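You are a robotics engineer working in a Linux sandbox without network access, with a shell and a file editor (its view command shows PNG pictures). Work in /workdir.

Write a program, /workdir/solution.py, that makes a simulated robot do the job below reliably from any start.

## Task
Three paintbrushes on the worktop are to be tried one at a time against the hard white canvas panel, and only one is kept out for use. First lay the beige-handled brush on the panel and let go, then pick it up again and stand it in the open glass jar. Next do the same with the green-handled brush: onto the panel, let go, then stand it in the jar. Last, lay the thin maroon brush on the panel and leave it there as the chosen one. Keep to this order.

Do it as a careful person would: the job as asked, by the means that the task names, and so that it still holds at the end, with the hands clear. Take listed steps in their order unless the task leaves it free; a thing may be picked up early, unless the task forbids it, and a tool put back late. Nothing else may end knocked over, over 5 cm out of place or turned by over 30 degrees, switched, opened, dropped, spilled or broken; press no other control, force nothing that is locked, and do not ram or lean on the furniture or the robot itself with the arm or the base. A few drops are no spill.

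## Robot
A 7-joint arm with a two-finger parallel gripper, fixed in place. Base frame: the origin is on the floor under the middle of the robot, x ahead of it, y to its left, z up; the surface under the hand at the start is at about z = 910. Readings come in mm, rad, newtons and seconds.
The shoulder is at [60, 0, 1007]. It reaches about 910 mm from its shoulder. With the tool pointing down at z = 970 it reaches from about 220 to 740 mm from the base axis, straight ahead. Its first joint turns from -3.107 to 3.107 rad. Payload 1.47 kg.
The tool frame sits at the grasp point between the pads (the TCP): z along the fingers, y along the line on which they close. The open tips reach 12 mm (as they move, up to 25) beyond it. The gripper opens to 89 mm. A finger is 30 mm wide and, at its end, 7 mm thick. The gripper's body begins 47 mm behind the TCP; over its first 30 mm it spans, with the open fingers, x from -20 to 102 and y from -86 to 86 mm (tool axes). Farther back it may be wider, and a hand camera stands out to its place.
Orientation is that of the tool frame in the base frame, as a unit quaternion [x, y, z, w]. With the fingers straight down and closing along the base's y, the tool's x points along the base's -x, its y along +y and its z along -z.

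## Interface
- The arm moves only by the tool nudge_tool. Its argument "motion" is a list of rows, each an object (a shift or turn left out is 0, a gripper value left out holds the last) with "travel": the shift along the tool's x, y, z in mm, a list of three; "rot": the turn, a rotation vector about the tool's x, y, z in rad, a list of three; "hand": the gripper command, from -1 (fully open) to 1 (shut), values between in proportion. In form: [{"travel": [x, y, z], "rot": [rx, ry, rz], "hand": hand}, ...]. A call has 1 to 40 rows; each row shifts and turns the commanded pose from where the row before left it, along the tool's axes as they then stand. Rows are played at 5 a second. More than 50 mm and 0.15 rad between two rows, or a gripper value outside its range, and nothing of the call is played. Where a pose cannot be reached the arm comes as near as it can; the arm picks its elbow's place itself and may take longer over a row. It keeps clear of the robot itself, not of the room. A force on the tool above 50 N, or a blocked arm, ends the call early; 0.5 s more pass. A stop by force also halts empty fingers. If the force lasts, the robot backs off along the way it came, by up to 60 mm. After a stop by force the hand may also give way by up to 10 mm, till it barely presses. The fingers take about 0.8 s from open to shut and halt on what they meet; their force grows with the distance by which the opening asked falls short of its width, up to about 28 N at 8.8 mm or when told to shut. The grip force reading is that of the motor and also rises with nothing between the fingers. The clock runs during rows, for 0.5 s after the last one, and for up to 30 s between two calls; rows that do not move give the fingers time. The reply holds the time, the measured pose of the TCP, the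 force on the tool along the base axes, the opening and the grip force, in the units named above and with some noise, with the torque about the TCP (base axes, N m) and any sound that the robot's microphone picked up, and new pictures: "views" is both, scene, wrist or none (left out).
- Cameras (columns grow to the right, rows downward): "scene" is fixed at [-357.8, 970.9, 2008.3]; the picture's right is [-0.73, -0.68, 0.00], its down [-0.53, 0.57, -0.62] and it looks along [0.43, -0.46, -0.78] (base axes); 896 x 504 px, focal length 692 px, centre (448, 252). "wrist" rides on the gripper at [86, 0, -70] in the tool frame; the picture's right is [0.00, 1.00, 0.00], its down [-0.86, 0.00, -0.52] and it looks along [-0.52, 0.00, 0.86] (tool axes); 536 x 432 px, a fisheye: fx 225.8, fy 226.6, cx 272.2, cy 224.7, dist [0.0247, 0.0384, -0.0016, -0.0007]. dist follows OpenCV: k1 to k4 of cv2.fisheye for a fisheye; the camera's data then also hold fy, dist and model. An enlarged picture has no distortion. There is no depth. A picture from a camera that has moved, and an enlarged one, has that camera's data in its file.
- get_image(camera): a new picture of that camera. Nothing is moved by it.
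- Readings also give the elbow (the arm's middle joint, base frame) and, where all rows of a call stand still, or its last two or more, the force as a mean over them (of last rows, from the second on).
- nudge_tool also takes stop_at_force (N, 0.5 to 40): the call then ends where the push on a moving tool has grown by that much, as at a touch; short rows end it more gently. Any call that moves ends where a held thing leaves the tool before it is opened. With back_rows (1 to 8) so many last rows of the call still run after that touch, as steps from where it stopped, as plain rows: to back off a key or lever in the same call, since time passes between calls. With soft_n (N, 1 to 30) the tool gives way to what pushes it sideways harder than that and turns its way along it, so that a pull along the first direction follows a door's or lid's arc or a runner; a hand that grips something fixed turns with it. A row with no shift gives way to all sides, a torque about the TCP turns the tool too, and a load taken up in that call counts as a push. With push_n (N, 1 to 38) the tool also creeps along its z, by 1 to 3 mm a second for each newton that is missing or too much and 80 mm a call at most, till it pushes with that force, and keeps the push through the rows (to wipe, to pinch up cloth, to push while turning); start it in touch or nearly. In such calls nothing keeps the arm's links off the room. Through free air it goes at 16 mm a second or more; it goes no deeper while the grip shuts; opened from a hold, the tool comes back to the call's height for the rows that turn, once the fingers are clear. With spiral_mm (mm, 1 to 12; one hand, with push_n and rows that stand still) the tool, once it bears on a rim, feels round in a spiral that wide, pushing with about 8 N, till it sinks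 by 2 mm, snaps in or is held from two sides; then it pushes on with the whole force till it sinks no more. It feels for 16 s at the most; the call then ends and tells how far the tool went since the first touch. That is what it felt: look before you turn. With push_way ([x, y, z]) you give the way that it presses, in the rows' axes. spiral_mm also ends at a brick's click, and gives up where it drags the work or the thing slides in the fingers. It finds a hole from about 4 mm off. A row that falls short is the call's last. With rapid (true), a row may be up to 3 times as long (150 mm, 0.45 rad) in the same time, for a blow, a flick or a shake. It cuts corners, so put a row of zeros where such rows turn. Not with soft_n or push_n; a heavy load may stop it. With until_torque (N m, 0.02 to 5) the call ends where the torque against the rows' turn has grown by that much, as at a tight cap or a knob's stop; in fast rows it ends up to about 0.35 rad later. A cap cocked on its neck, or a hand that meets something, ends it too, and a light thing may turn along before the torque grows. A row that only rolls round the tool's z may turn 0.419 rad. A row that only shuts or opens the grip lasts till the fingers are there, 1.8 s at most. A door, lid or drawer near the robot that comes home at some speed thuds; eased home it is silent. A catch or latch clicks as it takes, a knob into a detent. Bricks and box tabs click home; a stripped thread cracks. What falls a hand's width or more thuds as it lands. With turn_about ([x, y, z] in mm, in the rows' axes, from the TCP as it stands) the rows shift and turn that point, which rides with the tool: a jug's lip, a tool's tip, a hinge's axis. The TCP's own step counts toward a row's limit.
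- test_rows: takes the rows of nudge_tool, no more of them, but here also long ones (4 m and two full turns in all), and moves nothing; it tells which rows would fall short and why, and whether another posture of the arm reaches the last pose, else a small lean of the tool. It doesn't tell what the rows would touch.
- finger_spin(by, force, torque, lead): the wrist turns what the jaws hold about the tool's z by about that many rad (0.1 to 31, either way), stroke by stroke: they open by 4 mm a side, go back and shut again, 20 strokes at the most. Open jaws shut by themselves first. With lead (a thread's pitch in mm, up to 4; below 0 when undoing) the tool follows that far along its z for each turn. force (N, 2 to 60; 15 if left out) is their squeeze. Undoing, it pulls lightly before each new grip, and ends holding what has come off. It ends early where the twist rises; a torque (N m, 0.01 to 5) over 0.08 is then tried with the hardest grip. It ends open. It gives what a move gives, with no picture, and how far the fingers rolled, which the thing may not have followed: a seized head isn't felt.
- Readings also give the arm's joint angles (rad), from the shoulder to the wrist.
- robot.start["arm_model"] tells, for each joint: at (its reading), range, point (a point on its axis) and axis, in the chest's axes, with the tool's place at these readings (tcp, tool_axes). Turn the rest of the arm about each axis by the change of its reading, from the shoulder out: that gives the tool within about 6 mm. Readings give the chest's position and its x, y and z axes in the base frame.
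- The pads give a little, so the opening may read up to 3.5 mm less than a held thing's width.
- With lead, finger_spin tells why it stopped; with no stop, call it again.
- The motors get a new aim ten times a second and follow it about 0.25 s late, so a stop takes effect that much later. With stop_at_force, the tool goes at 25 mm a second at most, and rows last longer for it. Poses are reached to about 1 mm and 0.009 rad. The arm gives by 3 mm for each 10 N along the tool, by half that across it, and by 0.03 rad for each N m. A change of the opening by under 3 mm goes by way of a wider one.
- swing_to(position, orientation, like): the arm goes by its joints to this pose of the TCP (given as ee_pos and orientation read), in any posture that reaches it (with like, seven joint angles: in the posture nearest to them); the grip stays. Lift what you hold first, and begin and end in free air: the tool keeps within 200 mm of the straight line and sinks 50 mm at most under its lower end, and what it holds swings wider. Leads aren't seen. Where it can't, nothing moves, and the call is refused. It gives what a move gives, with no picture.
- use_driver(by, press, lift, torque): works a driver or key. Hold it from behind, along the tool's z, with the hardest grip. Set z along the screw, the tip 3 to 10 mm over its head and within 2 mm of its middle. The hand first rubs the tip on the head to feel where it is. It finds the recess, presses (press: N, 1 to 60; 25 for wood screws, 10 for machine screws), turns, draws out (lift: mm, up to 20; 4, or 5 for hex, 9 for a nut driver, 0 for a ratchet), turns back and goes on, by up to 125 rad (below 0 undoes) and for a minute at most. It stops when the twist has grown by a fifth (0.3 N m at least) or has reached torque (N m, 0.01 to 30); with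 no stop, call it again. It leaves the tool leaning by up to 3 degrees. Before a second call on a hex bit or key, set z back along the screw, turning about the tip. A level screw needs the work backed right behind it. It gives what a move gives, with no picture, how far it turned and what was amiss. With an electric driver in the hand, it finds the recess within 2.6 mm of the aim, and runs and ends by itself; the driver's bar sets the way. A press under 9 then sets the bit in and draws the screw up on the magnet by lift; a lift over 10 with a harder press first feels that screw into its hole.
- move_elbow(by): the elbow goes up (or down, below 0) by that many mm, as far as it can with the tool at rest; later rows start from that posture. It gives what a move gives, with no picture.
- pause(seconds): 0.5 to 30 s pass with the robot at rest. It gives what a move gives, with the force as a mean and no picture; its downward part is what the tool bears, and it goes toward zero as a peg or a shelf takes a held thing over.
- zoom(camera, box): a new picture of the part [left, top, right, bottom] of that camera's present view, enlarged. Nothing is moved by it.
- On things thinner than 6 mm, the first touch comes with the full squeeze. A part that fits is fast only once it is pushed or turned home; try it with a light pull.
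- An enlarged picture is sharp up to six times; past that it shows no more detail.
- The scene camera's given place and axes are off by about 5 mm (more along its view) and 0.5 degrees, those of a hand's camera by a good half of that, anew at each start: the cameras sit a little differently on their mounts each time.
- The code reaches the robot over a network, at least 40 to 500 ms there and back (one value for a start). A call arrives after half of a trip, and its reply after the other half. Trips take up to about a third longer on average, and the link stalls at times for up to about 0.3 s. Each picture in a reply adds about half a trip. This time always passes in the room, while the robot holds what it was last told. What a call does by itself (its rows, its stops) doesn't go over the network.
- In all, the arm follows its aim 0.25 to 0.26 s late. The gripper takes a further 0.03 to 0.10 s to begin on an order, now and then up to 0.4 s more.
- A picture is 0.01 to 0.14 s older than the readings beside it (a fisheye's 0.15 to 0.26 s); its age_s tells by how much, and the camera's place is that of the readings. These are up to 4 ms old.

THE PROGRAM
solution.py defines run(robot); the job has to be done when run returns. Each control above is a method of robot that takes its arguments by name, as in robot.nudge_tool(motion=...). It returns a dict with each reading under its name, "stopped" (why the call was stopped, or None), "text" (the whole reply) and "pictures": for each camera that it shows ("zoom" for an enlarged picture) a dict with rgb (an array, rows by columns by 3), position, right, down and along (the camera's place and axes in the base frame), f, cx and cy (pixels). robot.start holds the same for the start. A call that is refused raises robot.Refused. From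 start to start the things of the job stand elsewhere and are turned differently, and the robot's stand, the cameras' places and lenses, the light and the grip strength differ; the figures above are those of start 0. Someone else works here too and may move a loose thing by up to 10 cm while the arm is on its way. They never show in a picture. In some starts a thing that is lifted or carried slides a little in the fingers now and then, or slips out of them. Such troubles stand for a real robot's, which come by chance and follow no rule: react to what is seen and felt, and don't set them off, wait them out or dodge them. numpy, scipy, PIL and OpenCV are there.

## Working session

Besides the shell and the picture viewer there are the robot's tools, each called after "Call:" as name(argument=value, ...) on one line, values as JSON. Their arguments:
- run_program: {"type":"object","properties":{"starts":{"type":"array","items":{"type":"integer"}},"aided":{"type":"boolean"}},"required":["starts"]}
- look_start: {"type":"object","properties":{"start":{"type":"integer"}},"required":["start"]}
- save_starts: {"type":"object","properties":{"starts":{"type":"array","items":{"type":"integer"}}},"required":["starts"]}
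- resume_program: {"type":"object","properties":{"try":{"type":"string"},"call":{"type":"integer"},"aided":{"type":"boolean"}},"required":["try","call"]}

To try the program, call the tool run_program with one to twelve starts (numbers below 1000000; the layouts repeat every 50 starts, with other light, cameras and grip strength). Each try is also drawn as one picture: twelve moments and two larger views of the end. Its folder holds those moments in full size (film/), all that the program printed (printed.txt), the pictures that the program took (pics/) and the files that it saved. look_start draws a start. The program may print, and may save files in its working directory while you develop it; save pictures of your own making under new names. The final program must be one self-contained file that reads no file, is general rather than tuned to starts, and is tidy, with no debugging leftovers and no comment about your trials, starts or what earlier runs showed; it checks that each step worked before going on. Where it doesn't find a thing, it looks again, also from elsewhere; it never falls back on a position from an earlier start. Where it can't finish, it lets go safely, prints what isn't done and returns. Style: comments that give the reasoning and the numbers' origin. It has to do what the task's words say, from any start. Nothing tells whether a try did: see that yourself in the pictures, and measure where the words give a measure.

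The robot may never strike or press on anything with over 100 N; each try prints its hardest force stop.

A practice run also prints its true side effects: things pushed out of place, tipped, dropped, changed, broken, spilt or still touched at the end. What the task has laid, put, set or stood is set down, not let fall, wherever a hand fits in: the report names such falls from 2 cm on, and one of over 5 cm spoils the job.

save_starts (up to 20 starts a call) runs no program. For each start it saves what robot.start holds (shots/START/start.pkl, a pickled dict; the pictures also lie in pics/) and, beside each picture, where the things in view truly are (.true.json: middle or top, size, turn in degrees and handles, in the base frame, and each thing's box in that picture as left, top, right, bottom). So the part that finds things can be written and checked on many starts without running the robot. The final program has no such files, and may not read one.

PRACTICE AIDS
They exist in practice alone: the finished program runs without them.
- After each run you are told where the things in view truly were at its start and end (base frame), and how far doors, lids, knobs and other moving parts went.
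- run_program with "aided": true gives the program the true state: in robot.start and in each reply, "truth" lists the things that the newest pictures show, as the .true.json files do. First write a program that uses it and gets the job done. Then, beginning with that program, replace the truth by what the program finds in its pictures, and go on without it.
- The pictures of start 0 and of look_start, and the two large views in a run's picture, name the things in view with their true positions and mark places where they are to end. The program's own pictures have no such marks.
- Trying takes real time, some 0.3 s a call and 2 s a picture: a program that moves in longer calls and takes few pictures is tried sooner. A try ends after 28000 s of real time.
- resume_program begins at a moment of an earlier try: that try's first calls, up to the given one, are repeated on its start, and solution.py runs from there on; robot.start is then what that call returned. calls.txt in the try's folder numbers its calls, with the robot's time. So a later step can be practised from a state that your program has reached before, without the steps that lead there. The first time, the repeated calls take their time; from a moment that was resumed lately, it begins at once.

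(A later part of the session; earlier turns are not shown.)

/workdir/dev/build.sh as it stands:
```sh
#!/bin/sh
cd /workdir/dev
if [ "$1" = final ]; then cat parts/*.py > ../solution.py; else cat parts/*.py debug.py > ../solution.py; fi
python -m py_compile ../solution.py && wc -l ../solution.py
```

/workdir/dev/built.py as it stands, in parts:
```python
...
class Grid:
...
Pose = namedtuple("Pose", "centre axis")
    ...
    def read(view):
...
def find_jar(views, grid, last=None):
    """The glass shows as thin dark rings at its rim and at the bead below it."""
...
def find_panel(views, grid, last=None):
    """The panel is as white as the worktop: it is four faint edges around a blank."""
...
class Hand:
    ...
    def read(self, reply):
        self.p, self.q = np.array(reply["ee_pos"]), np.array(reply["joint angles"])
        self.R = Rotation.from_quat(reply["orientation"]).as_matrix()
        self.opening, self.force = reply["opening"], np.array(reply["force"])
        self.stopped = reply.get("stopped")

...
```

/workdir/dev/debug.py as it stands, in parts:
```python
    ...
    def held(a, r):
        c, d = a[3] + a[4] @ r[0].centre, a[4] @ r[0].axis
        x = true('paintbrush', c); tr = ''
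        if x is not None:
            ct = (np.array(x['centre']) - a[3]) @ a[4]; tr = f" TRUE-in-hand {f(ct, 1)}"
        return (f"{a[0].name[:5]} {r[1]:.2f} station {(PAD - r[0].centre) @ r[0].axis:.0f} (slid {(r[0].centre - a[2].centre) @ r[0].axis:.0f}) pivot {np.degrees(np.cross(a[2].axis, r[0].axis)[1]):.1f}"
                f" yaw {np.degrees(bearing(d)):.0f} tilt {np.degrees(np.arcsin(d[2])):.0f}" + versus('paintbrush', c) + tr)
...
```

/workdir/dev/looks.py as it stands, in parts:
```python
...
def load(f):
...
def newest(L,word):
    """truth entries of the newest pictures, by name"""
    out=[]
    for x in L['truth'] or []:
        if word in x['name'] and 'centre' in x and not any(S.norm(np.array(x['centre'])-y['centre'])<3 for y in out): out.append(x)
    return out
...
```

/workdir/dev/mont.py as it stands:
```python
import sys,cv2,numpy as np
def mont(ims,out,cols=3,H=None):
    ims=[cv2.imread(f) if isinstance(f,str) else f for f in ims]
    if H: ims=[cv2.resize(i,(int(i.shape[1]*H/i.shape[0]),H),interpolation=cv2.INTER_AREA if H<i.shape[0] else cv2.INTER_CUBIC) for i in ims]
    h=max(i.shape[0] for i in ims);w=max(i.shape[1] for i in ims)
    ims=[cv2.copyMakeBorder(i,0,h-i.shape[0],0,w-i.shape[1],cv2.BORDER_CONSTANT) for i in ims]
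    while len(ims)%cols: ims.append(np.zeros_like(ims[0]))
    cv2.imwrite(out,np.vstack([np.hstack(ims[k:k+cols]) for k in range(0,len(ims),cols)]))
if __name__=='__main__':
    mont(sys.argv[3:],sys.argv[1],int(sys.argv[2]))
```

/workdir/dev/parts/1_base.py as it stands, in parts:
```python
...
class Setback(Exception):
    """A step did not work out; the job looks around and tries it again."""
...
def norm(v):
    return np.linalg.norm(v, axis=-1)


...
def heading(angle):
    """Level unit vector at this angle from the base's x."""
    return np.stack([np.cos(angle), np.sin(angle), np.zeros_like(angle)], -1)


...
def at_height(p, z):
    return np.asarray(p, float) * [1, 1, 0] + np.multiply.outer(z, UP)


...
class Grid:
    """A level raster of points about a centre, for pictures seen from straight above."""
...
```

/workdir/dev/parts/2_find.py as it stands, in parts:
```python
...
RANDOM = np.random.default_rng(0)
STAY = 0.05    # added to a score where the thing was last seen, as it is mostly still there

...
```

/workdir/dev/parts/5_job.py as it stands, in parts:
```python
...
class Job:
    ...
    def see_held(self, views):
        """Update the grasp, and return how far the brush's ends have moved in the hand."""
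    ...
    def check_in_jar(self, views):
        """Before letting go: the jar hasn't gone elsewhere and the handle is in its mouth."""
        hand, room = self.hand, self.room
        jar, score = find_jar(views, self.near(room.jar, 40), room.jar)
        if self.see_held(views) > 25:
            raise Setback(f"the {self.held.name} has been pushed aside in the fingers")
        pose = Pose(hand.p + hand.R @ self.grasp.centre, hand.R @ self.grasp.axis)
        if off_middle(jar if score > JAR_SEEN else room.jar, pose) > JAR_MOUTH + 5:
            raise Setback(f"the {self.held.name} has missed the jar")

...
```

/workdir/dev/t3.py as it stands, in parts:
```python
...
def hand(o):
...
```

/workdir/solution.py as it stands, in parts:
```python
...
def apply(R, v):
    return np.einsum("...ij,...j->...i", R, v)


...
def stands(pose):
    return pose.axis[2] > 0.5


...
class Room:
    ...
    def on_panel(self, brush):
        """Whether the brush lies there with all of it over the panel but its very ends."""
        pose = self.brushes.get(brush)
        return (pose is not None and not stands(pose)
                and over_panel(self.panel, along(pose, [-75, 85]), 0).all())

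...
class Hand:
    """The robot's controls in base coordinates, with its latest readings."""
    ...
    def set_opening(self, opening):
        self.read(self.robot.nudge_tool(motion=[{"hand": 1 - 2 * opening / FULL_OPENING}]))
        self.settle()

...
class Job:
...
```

```bash
cd /workdir/dev; export OMP_NUM_THREADS=1; python t32.py 012_start12/look12; cp m.png m1.png; python looks.py 012_start14/look04 012_start14/look05; cat lib.py heldset.py
```

```text
Pose(centre=array([20.68674741, -0.        , 43.16163975]), axis=array([-0.82548569,  0.        , -0.56442305])) Pose(centre=array([17.02452187,  0.16863573, 47.21770884]), axis=array([-0.81770207, -0.00552036, -0.5756152 ])) 0.7270877293178013 [20.4029508  -0.35690286 42.01062031]
wrist True [1.01, 0.66]
wrist True [1.08, 0.69]
scene False [0.47, 0.47]
scene False [0.54, 0.45]
wrist False [0.97, 0.65]
wrist False [1.06, 0.68]
import sys,glob,pickle,types,time,numpy as np,cv2
sys.path.insert(0,'/workdir/dev')
from mont import mont
from scipy.spatial.transform import Rotation
src=''.join(open(f).read() for f in sorted(glob.glob('/workdir/dev/parts/*.py')))
import os
open(f'/tmp/built{os.getpid()}','w').write(src);os.replace(f'/tmp/built{os.getpid()}','/workdir/dev/built.py')
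import built as S
def mkview(arm,tag,st,pic,corr=None):
    cam='scene' if 'scene' in tag else 'wrist'
    p=np.array(st['ee_pos']);R=Rotation.from_quat(st['orientation']).as_matrix()
    b=S.hand_balls(st['opening'])
    if cam=='wrist': balls=S.place_balls(b[:-3],p,R)
    else: balls=np.vstack([S.place_balls(b,p,R),arm.balls(np.array([st['joint angles']]))[0]])
    v=S.View(cam,pic,np.zeros(6) if corr is None else corr[cam],balls);v.tag=tag
    return v
def survey(path):
    D=pickle.load(open(path,'rb'))
    arm=S.Arm({'arm_model':D['model'],'chest position':[0,0,1007]})
    V=[mkview(arm,t,st,p) for t,st,p,tr in D['views']]
    T=[]
    for t,st,p,tr in D['views']:
        for x in tr or []:
            if not any(x['name']==y['name'] and x.get('centre')==y.get('centre') for y in T): T.append(x)
    return D,arm,V,T
# collects held looks with their truth into one small file
from looks import *
import re
B={b.name:b for b in S.BRUSHES}
def true_pose(L,b):
    T=[x for x in (L['truth'] or []) if 'paintbrush' in x['name'] and 'centre' in x and ('maroon' in x['name'])==(b==S.MAROON_BRUSH)][:4]
    x=min(T,key=lambda x:S.norm(L['p']-x['centre']))
    return x
if __name__=='__main__':
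  for d in sorted(glob.glob(sys.argv[1])):
    out=''
    for f in sorted(glob.glob(d+'/look*.pkl')):
        L=pickle.load(open(f,'rb'))
        if not L['held'] or L['kind']!='look': continue
        L=load(f);b=B[L['held']];x=true_pose(L,b);g=S.Pose(*L['grasp'])
        c=np.array(x['centre']);y,t=np.radians([x['yaw'],x['tilt']])
        if t<0.5: t=np.arcsin((L['R']@g.axis)[2])
        a=np.cos(t)*S.heading(y)+np.sin(t)*S.UP
        for v in L['V']:
            if v.camera!='scene': continue
            side=S.unit(np.cross(a,c-v.position));o=np.arange(-9,9.1,.5)
            sc,q=S.brush_evidence(b,[v],S.Pose(c+o[:,None]*side,np.tile(a,(len(o),1))),L['p']+L['R']@S.PAD)
            if sc.max()>0.6:
                w=np.maximum(sc-0.8*sc.max(),0);out+=' %s%.0f:%.1f'%(b.name[0],c[2]-910,(w*o).sum()/w.sum())
    print(d[-12:],out,flush=True)
```

View /workdir/dev/m1.png

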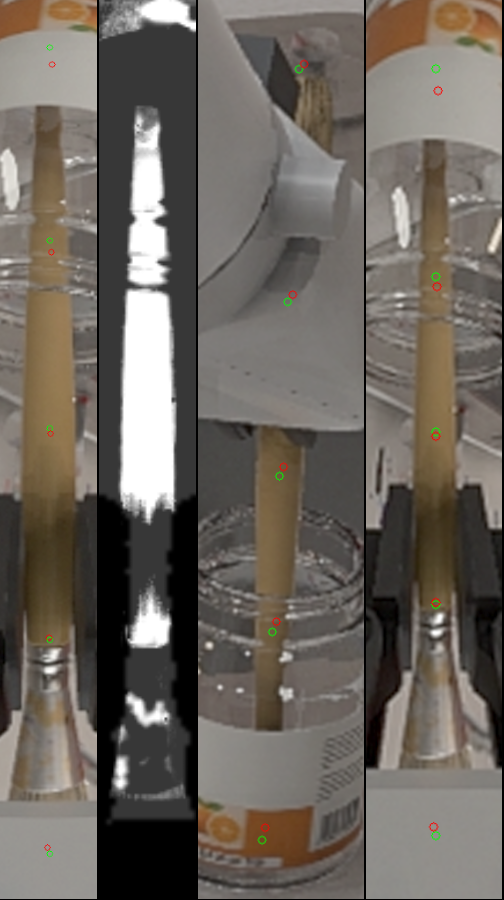

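View /workdir/dev/m.png

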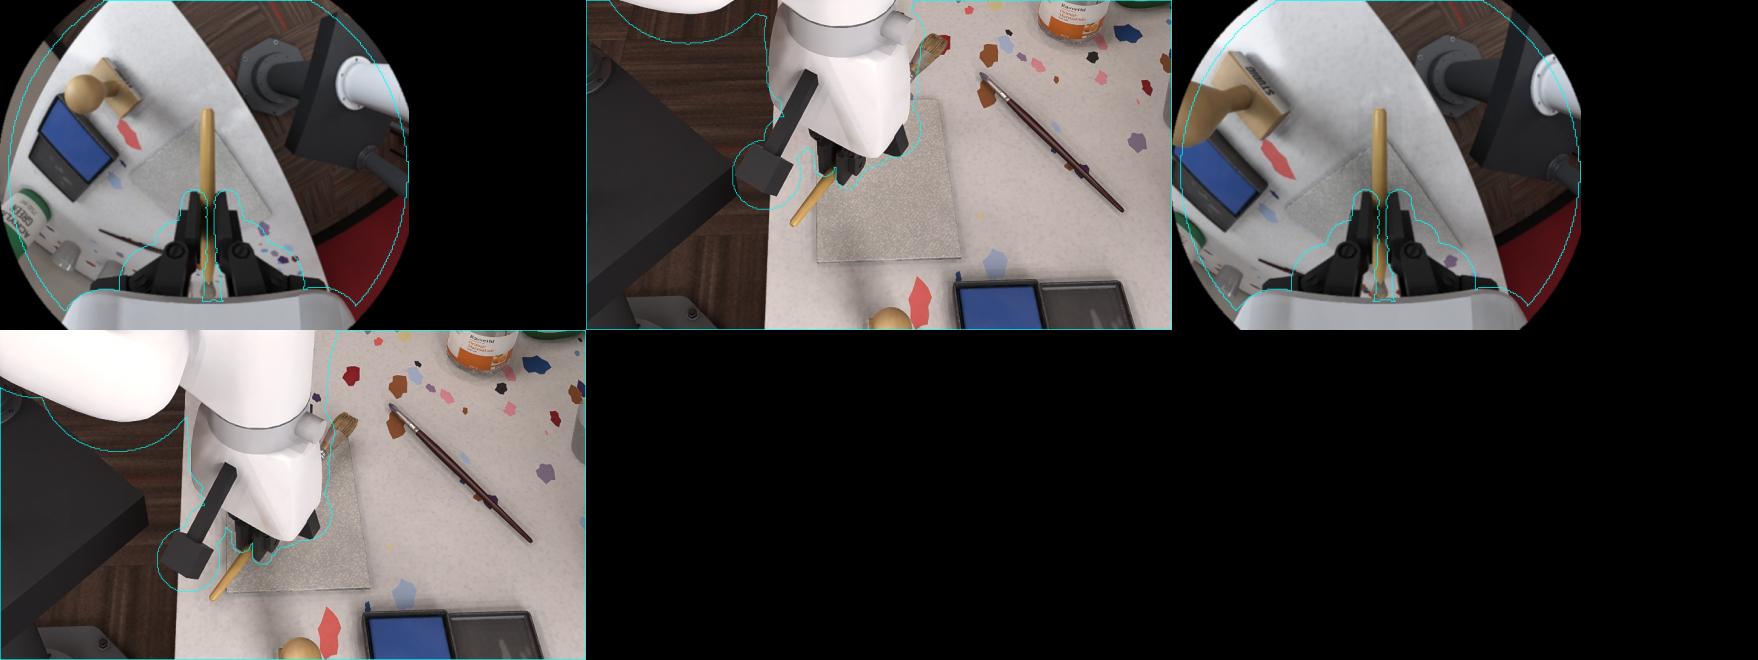

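```bash
cd /workdir/dev; cat t25.py; grep -h " panel " ../runs/01[12]*/log.txt | awk '{print $3}' | sort -n | uniq -c | head -20; grep -h " jar " ../runs/01[12]*/log.txt | grep -v PRINT | awk '{print $3}' | sort -n | uniq -c | head -20
```

```text
from looks import *
for d in sorted(glob.glob(sys.argv[1])):
    out=d.split('/')[-1]+': P ';oj='   J '
    txt=open(d+'/log.txt' if glob.glob(d+'/log.txt') else d+'/printed.txt').read()
    for f in sorted(glob.glob(d+'/look*.pkl'))[1:]:
        tag=f[-10:-4];seg=txt.split(tag)[1].split('look')[0]
        if ' panel ' in seg:
            L=load(f);x=newest(L,'canvas')[0];c=np.array(x['centre'])
            if S.norm((L['p']-c)[:2])>100: continue
            u=np.cross(S.UP,L['n']);g=S.Grid(c+[20,-30,0],u,(230,230),1.5)
            for V in (L['V'],[v for v in L['V'] if v.fisheye or v.camera=='scene']):
                P,sc=S.find_panel(V,g);out+='%.2f(%.0f)'%(sc,S.norm((P.centre-c)[:2]))
            out+='  '
        if ' jar ' in seg:
            L=load(f);x=newest(L,'glass')[0];c=np.array(x['centre']);u=np.cross(S.UP,L['n']);g=S.Grid(c,u,(170,170),1.5)
            for V in [L['V']]+[[v] for v in L['V']]:
                m=S.ring_score(V,g,((102,26),(88,28)),0.04,True);near=S.norm((g.points(0)-c)[...,:2])
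                (a,b,s),=S.peaks(m*(near<12),1,0)
                oj+='%.2f/%.2f(%.0f) '%(s,(m*(near>20)).max(),S.norm((g.point(a,b,0)-c)[:2]))
            oj+=tag[4:]+'\n     '
    print(out);print(oj,flush=True)
      1 Setback:
      1 0.14
      1 0.17
      1 0.19
      2 0.20
      3 0.21
      3 0.22
      2 0.23
      2 0.24
      5 0.25
      6 0.26
     18 0.27
     12 0.28
     10 0.29
     13 0.30
     11 0.31
     14 0.32
     12 0.33
      7 0.34
      4 0.35
      3 0.13
      1 0.15
      1 0.16
      2 0.17
      6 0.19
      4 0.20
      3 0.21
      4 0.22
      3 0.23
      2 0.24
      5 0.25
      1 0.26
      1 0.27
      1 0.29
      6 0.30
      7 0.31
      2 0.32
      3 0.33
      4 0.34
      4 0.35
```

```bash
cd /workdir/dev; cat > t34.py <<'E'
from looks import *
rng=np.random.default_rng(1)
for d in sorted(glob.glob(sys.argv[1])):
    out=d.split('/')[-1]+': P ';oj='   J '
    txt=open(d+'/log.txt').read()
    for f in sorted(glob.glob(d+'/look*.pkl'))[1:]:
        tag=f[-10:-4];seg=txt.split(tag)[1].split('look')[0]
        if ' panel ' in seg and 'standing' not in seg:
            L=load(f);x=newest(L,'canvas')[0];c=np.array(x['centre'])
            u=np.cross(S.UP,L['n']);old=c+rng.uniform(20,100)*S.heading(rng.uniform(0,7));g=S.Grid(old,u,(230,230),1.5)
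            P,sc=S.find_panel(L['V'],g,S.Pose(old,S.heading(np.radians(x['yaw']+90))));out+='%.2f(%.0f) '%(sc,S.norm((P.centre-c)[:2]))
        if ' jar ' in seg and 'lying' not in seg:
            L=load(f);x=newest(L,'glass')
            if not x: continue
            c=np.array(x[0]['centre']);u=np.cross(S.UP,L['n']);old=S.at_height(c+rng.uniform(20,100)*S.heading(rng.uniform(0,7)),910);g=S.Grid(old,u,(170,170),1.5)
            P,sc=S.find_jar(L['V'],g,old);oj+='%.2f(%.0f) '%(sc,S.norm((P-c)[:2]))
    print(out);print(oj,flush=True)
E
export OMP_NUM_THREADS=1; (python t34.py '../runs/012*' > o1.txt &  python t34.py '../runs/011*' > o2.txt; wait); cat o1.txt o2.txt
```

```text
012_start10: P 0.28(4) 0.25(4) 0.28(4) 0.24(4) 0.22(4) 0.23(4) 0.22(4) 0.23(4) 0.20(4) 0.26(4) 
   J 0.41(3) 0.40(3) 0.15(1) 0.31(3) 0.30(3) 0.16(2) 
012_start11: P 0.28(4) 0.21(4) 0.21(3) 0.29(3) 0.21(3) 0.25(3) 0.33(3) 0.28(3) 0.31(3) 0.25(4) 
   J 0.27(2) 0.30(1) 0.17(3) 0.21(1) 0.21(1) 0.14(43) 
012_start12: P 0.24(1) 0.23(1) 0.24(0) 0.21(2) 0.16(2) 0.20(2) 0.27(1) 0.26(1) 0.26(1) 0.22(3) 
   J 0.33(2) 0.34(2) 0.19(2) 0.26(2) 0.35(2) 0.19(3) 0.30(2) 0.32(2) 0.15(3) 
012_start13: P 0.25(2) 0.26(2) 0.25(3) 0.21(1) 0.17(2) 0.16(2) 0.31(2) 0.29(2) 0.29(2) 0.26(1) 
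   J 0.37(1) 0.37(2) 0.15(8) 0.16(2) 0.15(1) 0.11(123) 
012_start14: P 0.15(4) 0.10(157) 0.27(2) 0.20(1) 0.27(1) 0.20(4) 0.11(119) 0.17(2) 0.24(3) 0.13(2) 0.18(2) 0.22(1) 
   J 0.44(2) 0.42(2) 0.20(1) 0.32(2) 0.39(2) 0.12(63) 
012_start5: P 0.24(2) 0.23(2) 0.25(2) 0.24(2) 0.21(2) 0.23(2) 0.27(3) 0.26(2) 0.26(2) 0.24(2) 
   J 0.35(3) 0.33(3) 0.15(3) 0.30(3) 0.30(3) 0.14(116) 
011_start10: P 0.25(3) 0.23(3) 0.24(3) 0.27(4) 0.24(4) 0.25(4) 0.24(4) 0.22(5) 0.21(4) 0.17(4) 
   J 0.43(3) 0.42(2) 0.18(4) 0.30(2) 0.28(2) 0.13(6) 
011_start3: P 0.30(2) 0.22(3) 0.27(2) 0.25(2) 0.20(2) 0.20(3) 0.28(3) 0.28(3) 0.26(3) 0.30(4) 
   J 0.39(1) 0.47(1) 0.16(4) 0.26(1) 0.25(2) 0.09(148) 
011_start5: P 0.22(3) 0.21(3) 0.22(3) 
   J 0.35(5) 0.20(0) 0.19(0) 0.15(2) 0.29(2) 0.34(5) 0.14(8) 0.35(5) 0.20(2) 0.25(2) 0.15(9) 0.20(3) 
011_start7: P 0.24(4) 0.23(3) 0.24(3) 0.26(4) 0.19(3) 0.23(3) 0.24(3) 0.20(3) 0.22(3) 0.22(3) 
   J 0.14(1) 0.20(0) 0.12(2) 0.27(0) 0.26(1) 0.12(56) 
011_start8: P 0.31(2) 0.29(2) 0.32(1) 0.37(1) 0.33(1) 0.32(1) 0.39(1) 0.36(1) 0.34(1) 0.37(1) 
   J 0.39(3) 0.41(2) 0.17(2) 0.36(2) 0.36(2) 0.19(3) 
011_start9: P 0.25(1) 0.28(2) 0.26(2) 0.22(3) 0.16(3) 0.18(2) 0.26(2) 0.18(1) 0.24(2) 0.25(3) 
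   J 0.44(2) 0.44(3) 0.15(3) 0.35(3) 0.33(3) 0.15(4) 
```

```bash
cd /workdir/dev; python - <<'E'
import re
p='parts/2_find.py';s=open(p).read()
s=s.replace("STAY = 0.05 ","STAY = 0.08 ")
open(p,'w').write(s)
p='parts/5_job.py';s=open(p).read()
old=s[s.index("        if self.see_held(views) > 25:\n            raise Setback(f\"the {self.held.name} has been pushed"):s.index("        pose = Pose(hand.p + hand.R @ self.grasp.centre")]
new='''        # The jar's label hides the tail now, so only the brush's direction is telling.
        before = self.grasp.axis
        self.see_held(views)
        if norm(self.grasp.axis - before) > 0.2:
            raise Setback(f"the {self.held.name} has been pushed aside in the fingers")
'''
s=s.replace(old,new)
open(p,'w').write(s)
E
export OMP_NUM_THREADS=1; (python t34.py '../runs/012*' > o1.txt &  python t34.py '../runs/011*' > o2.txt; wait); cat o1.txt o2.txt | grep -oE "[0-9.]+\([0-9]{2,}\)" | tr '\n' ' '; ./build.sh
```

```text
0.17(43) 0.14(59) 0.08(66) 0.11(119) 0.12(55) 0.14(116) 0.09(148) 0.14(83) 0.15(56) 1694 ../solution.py
```

```bash
cd /workdir/dev; cat o1.txt o2.txt | grep -E "[0-9.]+\([0-9]{2,}\)" | cut -c1-140
```

```text
   J 0.27(2) 0.30(1) 0.17(3) 0.21(1) 0.21(1) 0.17(43) 
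   J 0.37(1) 0.37(2) 0.15(8) 0.16(2) 0.15(1) 0.14(59) 
012_start14: P 0.15(4) 0.08(66) 0.27(2) 0.20(1) 0.27(1) 0.20(4) 0.11(119) 0.17(2) 0.24(3) 0.13(2) 0.18(2) 0.22(1) 
   J 0.44(2) 0.42(2) 0.20(1) 0.32(2) 0.39(2) 0.12(55) 
   J 0.35(3) 0.33(3) 0.15(3) 0.30(3) 0.30(3) 0.14(116) 
   J 0.39(1) 0.47(1) 0.16(4) 0.26(1) 0.25(2) 0.09(148) 
   J 0.14(1) 0.20(0) 0.14(83) 0.27(0) 0.26(1) 0.15(56) 
```

Call:
run_program(starts=[15,16,17,18,19,64])

```text
start 15: the program ran to its end; ended at 453 s after 274 calls; force stops 0; side effects: none; picture: runs/013_start15/film.png
truly, at the start (base frame, mm): flat paintbrush middle [92.0, 500.0, 917.0], turned 157.0 degrees; small canvas panel middle [399.0, 338.0, 912.0], turned -2.0 degrees; brush jar top [185.0, 803.0, 914.0], turned 67.0 degrees; flat paintbrush middle [263.0, 551.0, 917.0], turned 148.0 degrees; short maroon paintbrush middle [485.0, 489.0, 914.0], turned 146.0 degrees
truly, at the end (base frame, mm): flat paintbrush middle [164.0, 812.0, 1023.0], turned 162.0 degrees; small canvas panel middle [393.0, 334.0, 912.0], turned -2.0 degrees; brush jar top [185.0, 803.0, 914.0], turned 67.0 degrees; flat paintbrush middle [203.0, 792.0, 1024.0], turned -9.0 degrees; short maroon paintbrush middle [393.0, 333.0, 918.0], turned 124.0 degrees; water mister trigger middle [423.0, 706.0, 1090.0], turned to -0.0 degrees (shut 0.0, open 20.0); water mister middle [405.0, 681.0, 1022.0], turned -125.0 degrees; glass jar middle [185.0, 803.0, 961.0], turned 67.0 degrees
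truly, parts that move: water mister trigger turns from 0 (shut) to 20 (open) degrees: -0 at the start, -0 to -0 on the way, -0 at the end; green paint pump head slides from 0 (shut) to 20 (open) mm: -0 at the start, -0 to -0 on the way, -0 at the end; tap spout turns from 0 (shut) to 60 (open) degrees: 0 at the start, 0 to 0 on the way, 0 at the end; tap lever turns from 0 (shut) to 40 (open) degrees: -0 at the start, -0 to -0 on the way, -0 at the end
449 Done: two brushes stand in the jar, the maroon one lies on the panel.

start 16: the program ran to its end; ended at 338 s after 273 calls; force stops 0; side effects: none; picture: runs/013_start16/film.png
truly, at the start (base frame, mm): flat paintbrush middle [512.0, -119.0, 917.0], turned 40.0 degrees; small canvas panel middle [310.0, -374.0, 912.0], turned 139.0 degrees; brush jar top [784.0, -258.0, 914.0], turned 72.0 degrees; flat paintbrush middle [547.0, -205.0, 917.0], turned 42.0 degrees; short maroon paintbrush middle [484.0, -455.0, 914.0], turned 108.0 degrees; glass jar middle [784.0, -258.0, 961.0], turned 72.0 degrees
truly, at the end (base frame, mm): flat paintbrush middle [805.0, -251.0, 1023.0], turned 17.0 degrees; small canvas panel middle [311.0, -374.0, 912.0], turned 139.0 degrees; brush jar top [784.0, -258.0, 914.0], turned 72.0 degrees; flat paintbrush middle [765.0, -270.0, 1025.0], turned -173.0 degrees; short maroon paintbrush middle [310.0, -370.0, 918.0], turned 87.0 degrees; water mister trigger middle [706.0, -494.0, 1090.0], turned to -0.0 degrees (shut 0.0, open 20.0); water mister middle [681.0, -476.0, 1022.0], turned 145.0 degrees; glass jar middle [784.0, -258.0, 961.0], turned 72.0 degrees
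truly, parts that move: water mister trigger turns from 0 (shut) to 20 (open) degrees: -0 at the start, -0 to -0 on the way, -0 at the end; tap spout turns from 0 (shut) to 60 (open) degrees: 0 at the start, 0 to 0 on the way, 0 at the end; green paint pump head slides from 0 (shut) to 20 (open) mm: -0 at the start, -0 to -0 on the way, -0 at the end; tap lever turns from 0 (shut) to 40 (open) degrees: -0 at the start, -0 to -0 on the way, -0 at the end
337 Done: two brushes stand in the jar, the maroon one lies on the panel.

start 17: the program ran to its end; ended at 386 s after 273 calls; force stops 0; side effects: none; picture: runs/013_start17/film.png
truly, at the start (base frame, mm): flat paintbrush middle [155.0, 537.0, 917.0], turned 135.0 degrees; small canvas panel middle [339.0, 292.0, 912.0], turned -149.0 degrees; brush jar top [249.0, 727.0, 914.0], turned -154.0 degrees; flat paintbrush middle [196.0, 613.0, 917.0], turned 158.0 degrees; short maroon paintbrush middle [492.0, 429.0, 914.0], turned 120.0 degrees; glass jar middle [249.0, 727.0, 961.0], turned -154.0 degrees
truly, at the end (base frame, mm): flat paintbrush middle [237.0, 745.0, 1023.0], turned 126.0 degrees; small canvas panel middle [343.0, 292.0, 912.0], turned -147.0 degrees; brush jar top [249.0, 727.0, 914.0], turned -153.0 degrees; flat paintbrush middle [229.0, 736.0, 1025.0], turned 132.0 degrees; short maroon paintbrush middle [342.0, 289.0, 918.0], turned 87.0 degrees; water mister trigger middle [423.0, 706.0, 1090.0], turned to -0.0 degrees (shut 0.0, open 20.0); water mister middle [405.0, 681.0, 1022.0], turned -125.0 degrees; glass jar middle [249.0, 727.0, 961.0], turned -153.0 degrees
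truly, parts that move: water mister trigger turns from 0 (shut) to 20 (open) degrees: -0 at the start, -0 to -0 on the way, -0 at the end; green paint pump head slides from 0 (shut) to 20 (open) mm: -0 at the start, -0 to -0 on the way, -0 at the end; tap spout turns from 0 (shut) to 60 (open) degrees: 0 at the start, 0 to 0 on the way, 0 at the end; tap lever turns from 0 (shut) to 40 (open) degrees: -0 at the start, -0 to -0 on the way, -0 at the end
384 Done: two brushes stand in the jar, the maroon one lies on the panel.

start 18: the program ran to its end; ended at 419 s after 275 calls; force stops 0; side effects: none; picture: runs/013_start18/film.png
truly, at the start (base frame, mm): flat paintbrush middle [103.0, 407.0, 917.0], turned 143.0 degrees; small canvas panel middle [293.0, 279.0, 912.0], turned -135.0 degrees; flat paintbrush middle [137.0, 546.0, 917.0], turned 154.0 degrees; short maroon paintbrush middle [463.0, 408.0, 914.0], turned 43.0 degrees; glass jar middle [379.0, 450.0, 961.0], turned 174.0 degrees; rubber stamp middle [462.0, 144.0, 949.0], turned -45.0 degrees; green paint pump head middle [623.0, 361.0, 1095.0], slid to -0.0 (shut 0.0, open 20.0); ink pad middle [550.0, 239.0, 918.0], turned -45.0 degrees; mixing cup middle [475.0, 539.0, 936.0], turned 135.0 degrees; water mister trigger middle [423.0, 706.0, 1090.0], turned to -0.0 degrees (shut 0.0, open 20.0)
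truly, at the end (base frame, mm): flat paintbrush middle [378.0, 472.0, 1023.0], turned 94.0 degrees; small canvas panel middle [299.0, 280.0, 912.0], turned -135.0 degrees; brush jar top [379.0, 450.0, 914.0], turned 174.0 degrees; flat paintbrush middle [365.0, 467.0, 1025.0], turned 102.0 degrees; short maroon paintbrush middle [300.0, 278.0, 918.0], turned 98.0 degrees; glass jar middle [379.0, 450.0, 961.0], turned 174.0 degrees; green paint pump head middle [623.0, 361.0, 1095.0], slid to -0.0 (shut 0.0, open 20.0); rubber stamp middle [462.0, 144.0, 949.0], turned -45.0 degrees; ink pad middle [550.0, 239.0, 918.0], turned -45.0 degrees; mixing cup middle [475.0, 539.0, 936.0], turned 135.0 degrees; green paint pump middle [638.0, 376.0, 988.0], turned -45.0 degrees; water mister middle [405.0, 681.0, 1022.0], turned -125.0 degrees; water mister trigger middle [423.0, 706.0, 1090.0], turned to -0.0 degrees (shut 0.0, open 20.0); top sink unit drawer middle [395.0, 418.0, 787.0], slid to 0.0 (shut 0.0, open 475.0); mixing cup middle [586.0, 501.0, 936.0], turned 135.0 degrees
truly, parts that move: green paint pump head slides from 0 (shut) to 20 (open) mm: -0 at the start, -0 to -0 on the way, -0 at the end; water mister trigger turns from 0 (shut) to 20 (open) degrees: -0 at the start, -0 to -0 on the way, -0 at the end; top sink unit drawer slides from 0 (shut) to 475 (open) mm: 0 at the start, 0 to 0 on the way, 0 at the end; second sink unit drawer slides from 0 (shut) to 475 (open) mm: 0 at the start, 0 to 0 on the way, 0 at the end
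416 Done: two brushes stand in the jar, the maroon one lies on the panel.

start 19: the program ran to its end; ended at 556 s after 360 calls; force stops 0; side effects: none; picture: runs/013_start19/film.png
truly, at the start (base frame, mm): flat paintbrush middle [177.0, 488.0, 917.0], turned 135.0 degrees; small canvas panel middle [388.0, 298.0, 912.0], turned 130.0 degrees; brush jar top [274.0, 647.0, 914.0], turned 62.0 degrees; flat paintbrush middle [275.0, 519.0, 917.0], turned 139.0 degrees; short maroon paintbrush middle [557.0, 422.0, 914.0], turned 50.0 degrees; glass jar middle [274.0, 647.0, 961.0], turned 62.0 degrees; water mister middle [441.0, 646.0, 1022.0], turned -125.0 degrees; water mister trigger middle [458.0, 671.0, 1090.0], turned to -0.0 degrees (shut 0.0, open 20.0)
truly, at the end (base frame, mm): flat paintbrush middle [273.0, 671.0, 1023.0], turned 97.0 degrees; small canvas panel middle [395.0, 296.0, 912.0], turned 130.0 degrees; flat paintbrush middle [261.0, 666.0, 1025.0], turned 105.0 degrees; short maroon paintbrush middle [396.0, 295.0, 918.0], turned 75.0 degrees; glass jar middle [274.0, 648.0, 961.0], turned 63.0 degrees; water mister trigger middle [458.0, 671.0, 1090.0], turned to -0.0 degrees (shut 0.0, open 20.0); water mister middle [441.0, 646.0, 1022.0], turned -125.0 degrees
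truly, parts that move: water mister trigger turns from 0 (shut) to 20 (open) degrees: -0 at the start, -0 to -0 on the way, -0 at the end; tap spout turns from 0 (shut) to 60 (open) degrees: 0 at the start, 0 to 0 on the way, 0 at the end; green paint pump head slides from 0 (shut) to 20 (open) mm: -0 at the start, -0 to -0 on the way, -0 at the end; tap lever turns from 0 (shut) to 40 (open) degrees: -0 at the start, -0 to -0 on the way, -0 at the end
328 Setback: a touch came 60 mm early
553 Done: two brushes stand in the jar, the maroon one lies on the panel.

start 64: the program ran to its end; ended at 383 s after 274 calls; force stops 0; side effects: none; picture: runs/013_start64/film.png
truly, at the start (base frame, mm): flat paintbrush middle [203.0, 382.0, 917.0], turned 136.0 degrees; small canvas panel middle [377.0, 238.0, 912.0], turned -135.0 degrees; brush jar top [397.0, 537.0, 914.0], turned 52.0 degrees; flat paintbrush middle [168.0, 487.0, 917.0], turned 133.0 degrees; short maroon paintbrush middle [468.0, 381.0, 914.0], turned 167.0 degrees; rubber stamp middle [497.0, 108.0, 949.0], turned -45.0 degrees; ink pad middle [585.0, 203.0, 918.0], turned -45.0 degrees; glass jar middle [397.0, 537.0, 961.0], turned 52.0 degrees; green paint pump head middle [707.0, 321.0, 1095.0], slid to -0.0 (shut 0.0, open 20.0); top sink unit drawer middle [430.0, 383.0, 787.0], slid to 0.0 (shut 0.0, open 475.0); mixing cup middle [559.0, 499.0, 936.0], turned 135.0 degrees
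truly, at the end (base frame, mm): flat paintbrush middle [400.0, 559.0, 1023.0], turned 88.0 degrees; small canvas panel middle [377.0, 236.0, 912.0], turned -134.0 degrees; flat paintbrush middle [386.0, 556.0, 1024.0], turned 96.0 degrees; short maroon paintbrush middle [376.0, 233.0, 918.0], turned 172.0 degrees; glass jar middle [397.0, 537.0, 961.0], turned 52.0 degrees; rubber stamp middle [497.0, 108.0, 949.0], turned -45.0 degrees; water mister trigger middle [458.0, 671.0, 1090.0], turned to -0.0 degrees (shut 0.0, open 20.0); ink pad middle [585.0, 203.0, 918.0], turned -45.0 degrees; water mister middle [441.0, 646.0, 1022.0], turned -125.0 degrees; mixing cup middle [559.0, 499.0, 936.0], turned 135.0 degrees; green paint pump head middle [707.0, 321.0, 1095.0], slid to -0.0 (shut 0.0, open 20.0)
truly, parts that move: green paint pump head slides from 0 (shut) to 20 (open) mm: -0 at the start, -0 to -0 on the way, -0 at the end; top sink unit drawer slides from 0 (shut) to 475 (open) mm: 0 at the start, 0 to 0 on the way, 0 at the end; water mister trigger turns from 0 (shut) to 20 (open) degrees: -0 at the start, -0 to -0 on the way, -0 at the end; tap spout turns from 0 (shut) to 60 (open) degrees: 0 at the start, 0 to 0 on the way, 0 at the end
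380 Done: two brushes stand in the jar, the maroon one lies on the panel.
```

```bash
cd /workdir; grep -n -B22 -A12 "Setback" runs/013_start19/log.txt | cut -c1-170; ls runs/013_start19
```

```text
89- 268.1 STAND_IN_JAR green brush
90- 274.7   nudge [391.2 303.7 1029.9] F [0.2 0.0 -0.2] open 32.3 0.0 
91- 279.9   swing [404 316 1033] [1.4 0.6 -0.8 1.3 0.0 2.0 2.4]  
92- 281.1   look20
93- 281.1   lying_brush green 0.79 [394 282 921] yaw 74 tilt 0
94- 285.2   look21
95- 285.2   lying_brush green 0.77 [394 282 921] yaw 74 tilt 0
96- 294.6   nudge [403.5 315.2 943.0] F [0.6 -0.1 1.2] open 32.3 0.1 stopped in row 13: TOUCH
97- 299.4   nudge [404.1 315.8 943.1] F [0.8 -0.6 0.3] open 13.2 25.1 
98- 303.9   look22
99- 303.9   held_brush green 0.81 station 26 (slid -1) pivot -0.4 yaw 74 tilt 0
100- 308.9   swing [353 450 1127] [1.4 0.3 -0.7 1.3 0.6 1.7 2.1] dq 0.06 
101- 310.9   swing [321 579 1196] [1.2 0.3 -0.5 1.5 1.4 1.4 1.4] dq 0.11 
102- 312.1   look23
103- 312.1   held_brush green 0.84 station 24 (slid 1) pivot 1.7 yaw -53 tilt 75
104- 312.1   jar 0.31 [275 645 910]
105- 312.1   standing_brush beige 1.96 [276 666 1022] yaw 95 tilt 65
106- 317.0   look24
107- 317.0   held_brush green 0.84 station 24 (slid -0) pivot -0.2 yaw -56 tilt 73
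108- 317.0   jar 0.26 [274 645 910]
109- 317.0   standing_brush beige 2.00 [276 666 1022] yaw 96 tilt 65
110- 326.9   nudge [307.7 594.8 1112.2] F [-0.4 0.4 0.5] open 13.2 24.9 stopped in row 21: TOUCH
111: 328.1 PRINT Setback: a touch came 60 mm early
112- 331.2 PUT_ASIDE
113- 333.2   swing [250 526 1216] [1.4 0.4 -0.7 0.9 0.8 1.9 2.1] dq 0.05 
114- 335.2   swing [154 510 1030] [2.1 0.6 -0.8 1.2 -0.1 1.8 2.1]  
115- 336.4   look25
116- 336.4   held_brush green 0.73 station 26 (slid -2) pivot 3.6 yaw 135 tilt -3
117- 348.9   nudge [153.0 510.9 940.1] F [-0.5 0.0 -0.2] open 13.2 25.0 stopped in row 14: TOUCH
118- 351.5   nudge [153.0 510.8 940.1] F [-0.1 -0.5 0.0] open 32.0 0.0 
119- 355.7 TAKE_STOCK
120- 358.9   swing [137 636 1195] [2.0 0.4 -0.7 1.1 0.2 1.3 0.2] dq 0.10 
121- 361.7   nudge [137.5 635.3 1194.7] F [-0.4 0.6 -0.9] open 88.9 0.1 
122- 366.1   swing [156 462 1195] [2.3 -0.4 -0.7 1.8 -0.5 1.3 0.7] dq 0.12 
123- 370.9   swing [369 473 1195] [1.8 0.0 -0.8 1.5 -0.0 1.2 0.1]  
calls.txt
film
film.png
log.txt
look00.pkl
look01.pkl
look02.pkl
look03.pkl
look04.pkl
look05.pkl
look06.pkl
look07.pkl
look08.pkl
look09.pkl
look10.pkl
look11.pkl
look12.pkl
look13.pkl
look14.pkl
look15.pkl
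look16.pkl
look17.pkl
look18.pkl
look19.pkl
look20.pkl
look21.pkl
look22.pkl
look23.pkl
look24.pkl
look25.pkl
look26.pkl
look27.pkl
look28.pkl
look29.pkl
look30.pkl
look31.pkl
look32.pkl
look33.pkl
look34.pkl
look35.pkl
look36.pkl
look37.pkl
look38.pkl
look39.pkl
look40.pkl
look41.pkl
pics
printed.txt
solution.py
```

View /workdir/runs/013_start19/film.png

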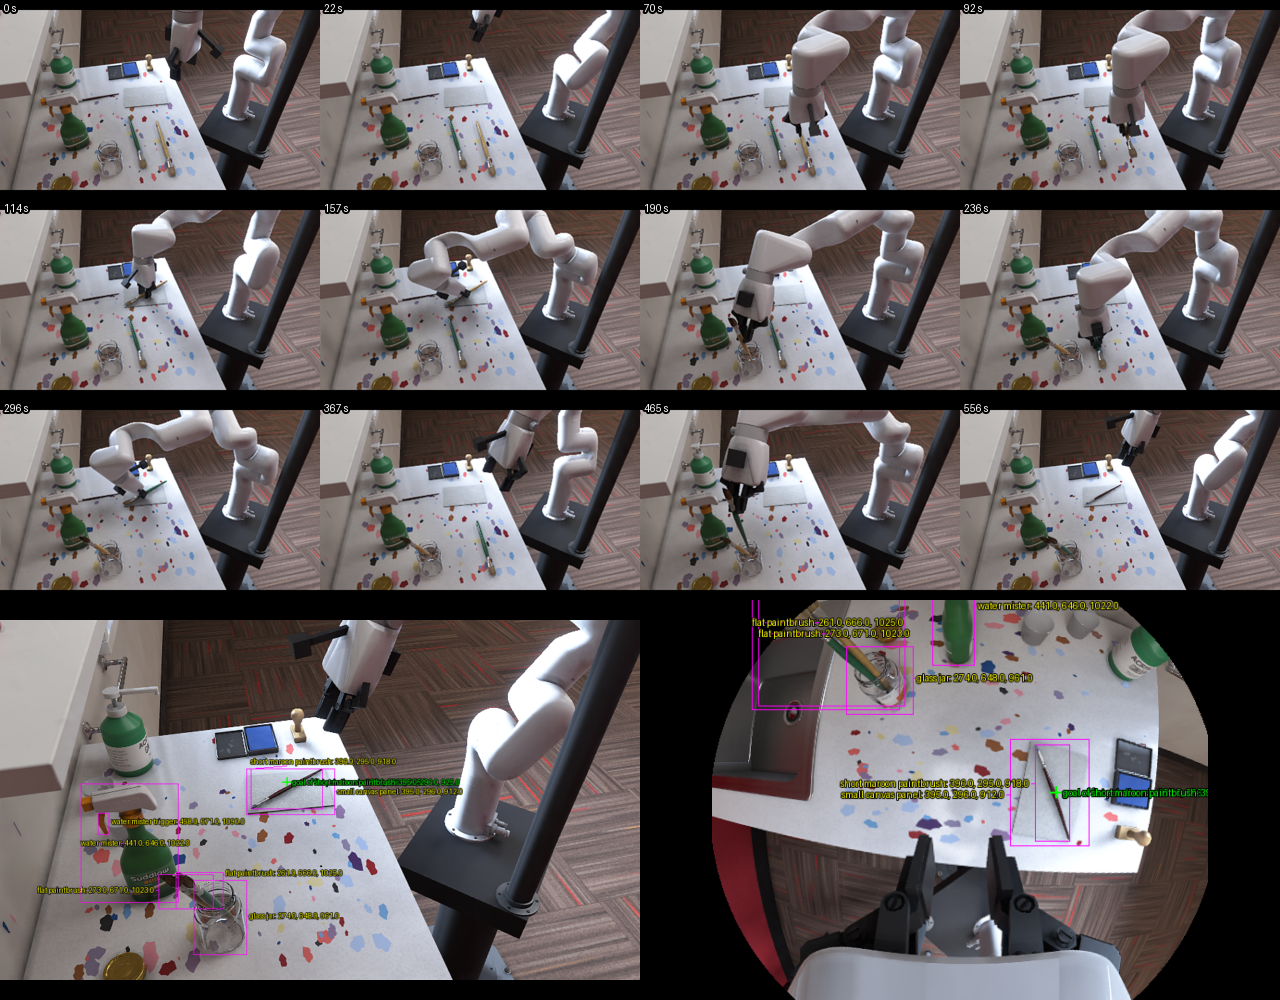

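```bash
cd /workdir/dev; cat > faults.py <<'E'


# ---- development only: injected faults ----
_run2 = run
def run(robot):
    rng = np.random.default_rng(int(robot.start['pictures']['scene']['rgb'].sum()) % 100000 + SEED)
    state = dict(carry=0, drop=rng.integers(1, 6) if 'drop' in KINDS else -1, moved=0)
    def shift():
        return rng.uniform(40, 100) * heading(rng.uniform(0, 7))
    def turned(axis):
        return Rotation.from_euler('z', rng.uniform(-.3, .3)).apply(axis)
    old_pick, old_swing = Job.pick, Hand.swing
    def pick(self, brush, *a):
        room = self.room
        if 'move' in KINDS and state['moved'] < 3 and rng.random() < .6:
            state['moved'] += 1
            what = rng.choice(['brush', 'target'])
            d = shift()
            if what == 'brush':
                b = room.brushes[brush]; room.brushes[brush] = Pose(b.centre + d, turned(b.axis))
            elif room.on_panel(brush):
                what = 'jar'; room.jar = room.jar + d
                for k, b in room.brushes.items():
                    if stands(b): room.brushes[k] = Pose(b.centre + d, b.axis)
            else:
                what = 'panel'; room.panel = Pose(room.panel.centre + d, turned(room.panel.axis))
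            print('FAULT belief moved', what, d.round())
        old_pick(self, brush, *a)
        state['carry'] += 1
        state['armed'] = state['carry'] == state['drop']
    def swing(self, q, splits=3):
        if state.get('armed'):
            state['armed'] = False
            old_swing(self, self.q + rng.uniform(.2, .9) * (q - self.q))
            print('FAULT drop at', self.p.round())
            self.set_opening(30); self.set_opening(0)
        old_swing(self, q, splits)
    Job.pick, Hand.swing = pick, swing
    _run2(robot)
E
cat > build.sh <<'E'
#!/bin/sh
cd /workdir/dev
if [ "$1" = final ]; then cat parts/*.py > ../solution.py
elif [ "$1" = faults ]; then (cat parts/*.py debug.py; echo "KINDS, SEED = '$2', ${3:-0}"; cat faults.py) > ../solution.py
else cat parts/*.py debug.py > ../solution.py; fi
python -m py_compile ../solution.py && wc -l ../solution.py
E
./build.sh faults drop; df -h /workdir | tail -1; du -sh ../runs
```

```text
1734 ../solution.py
/dev/vda        252G  6.8G   75G   9% /
5.3G	../runs
```

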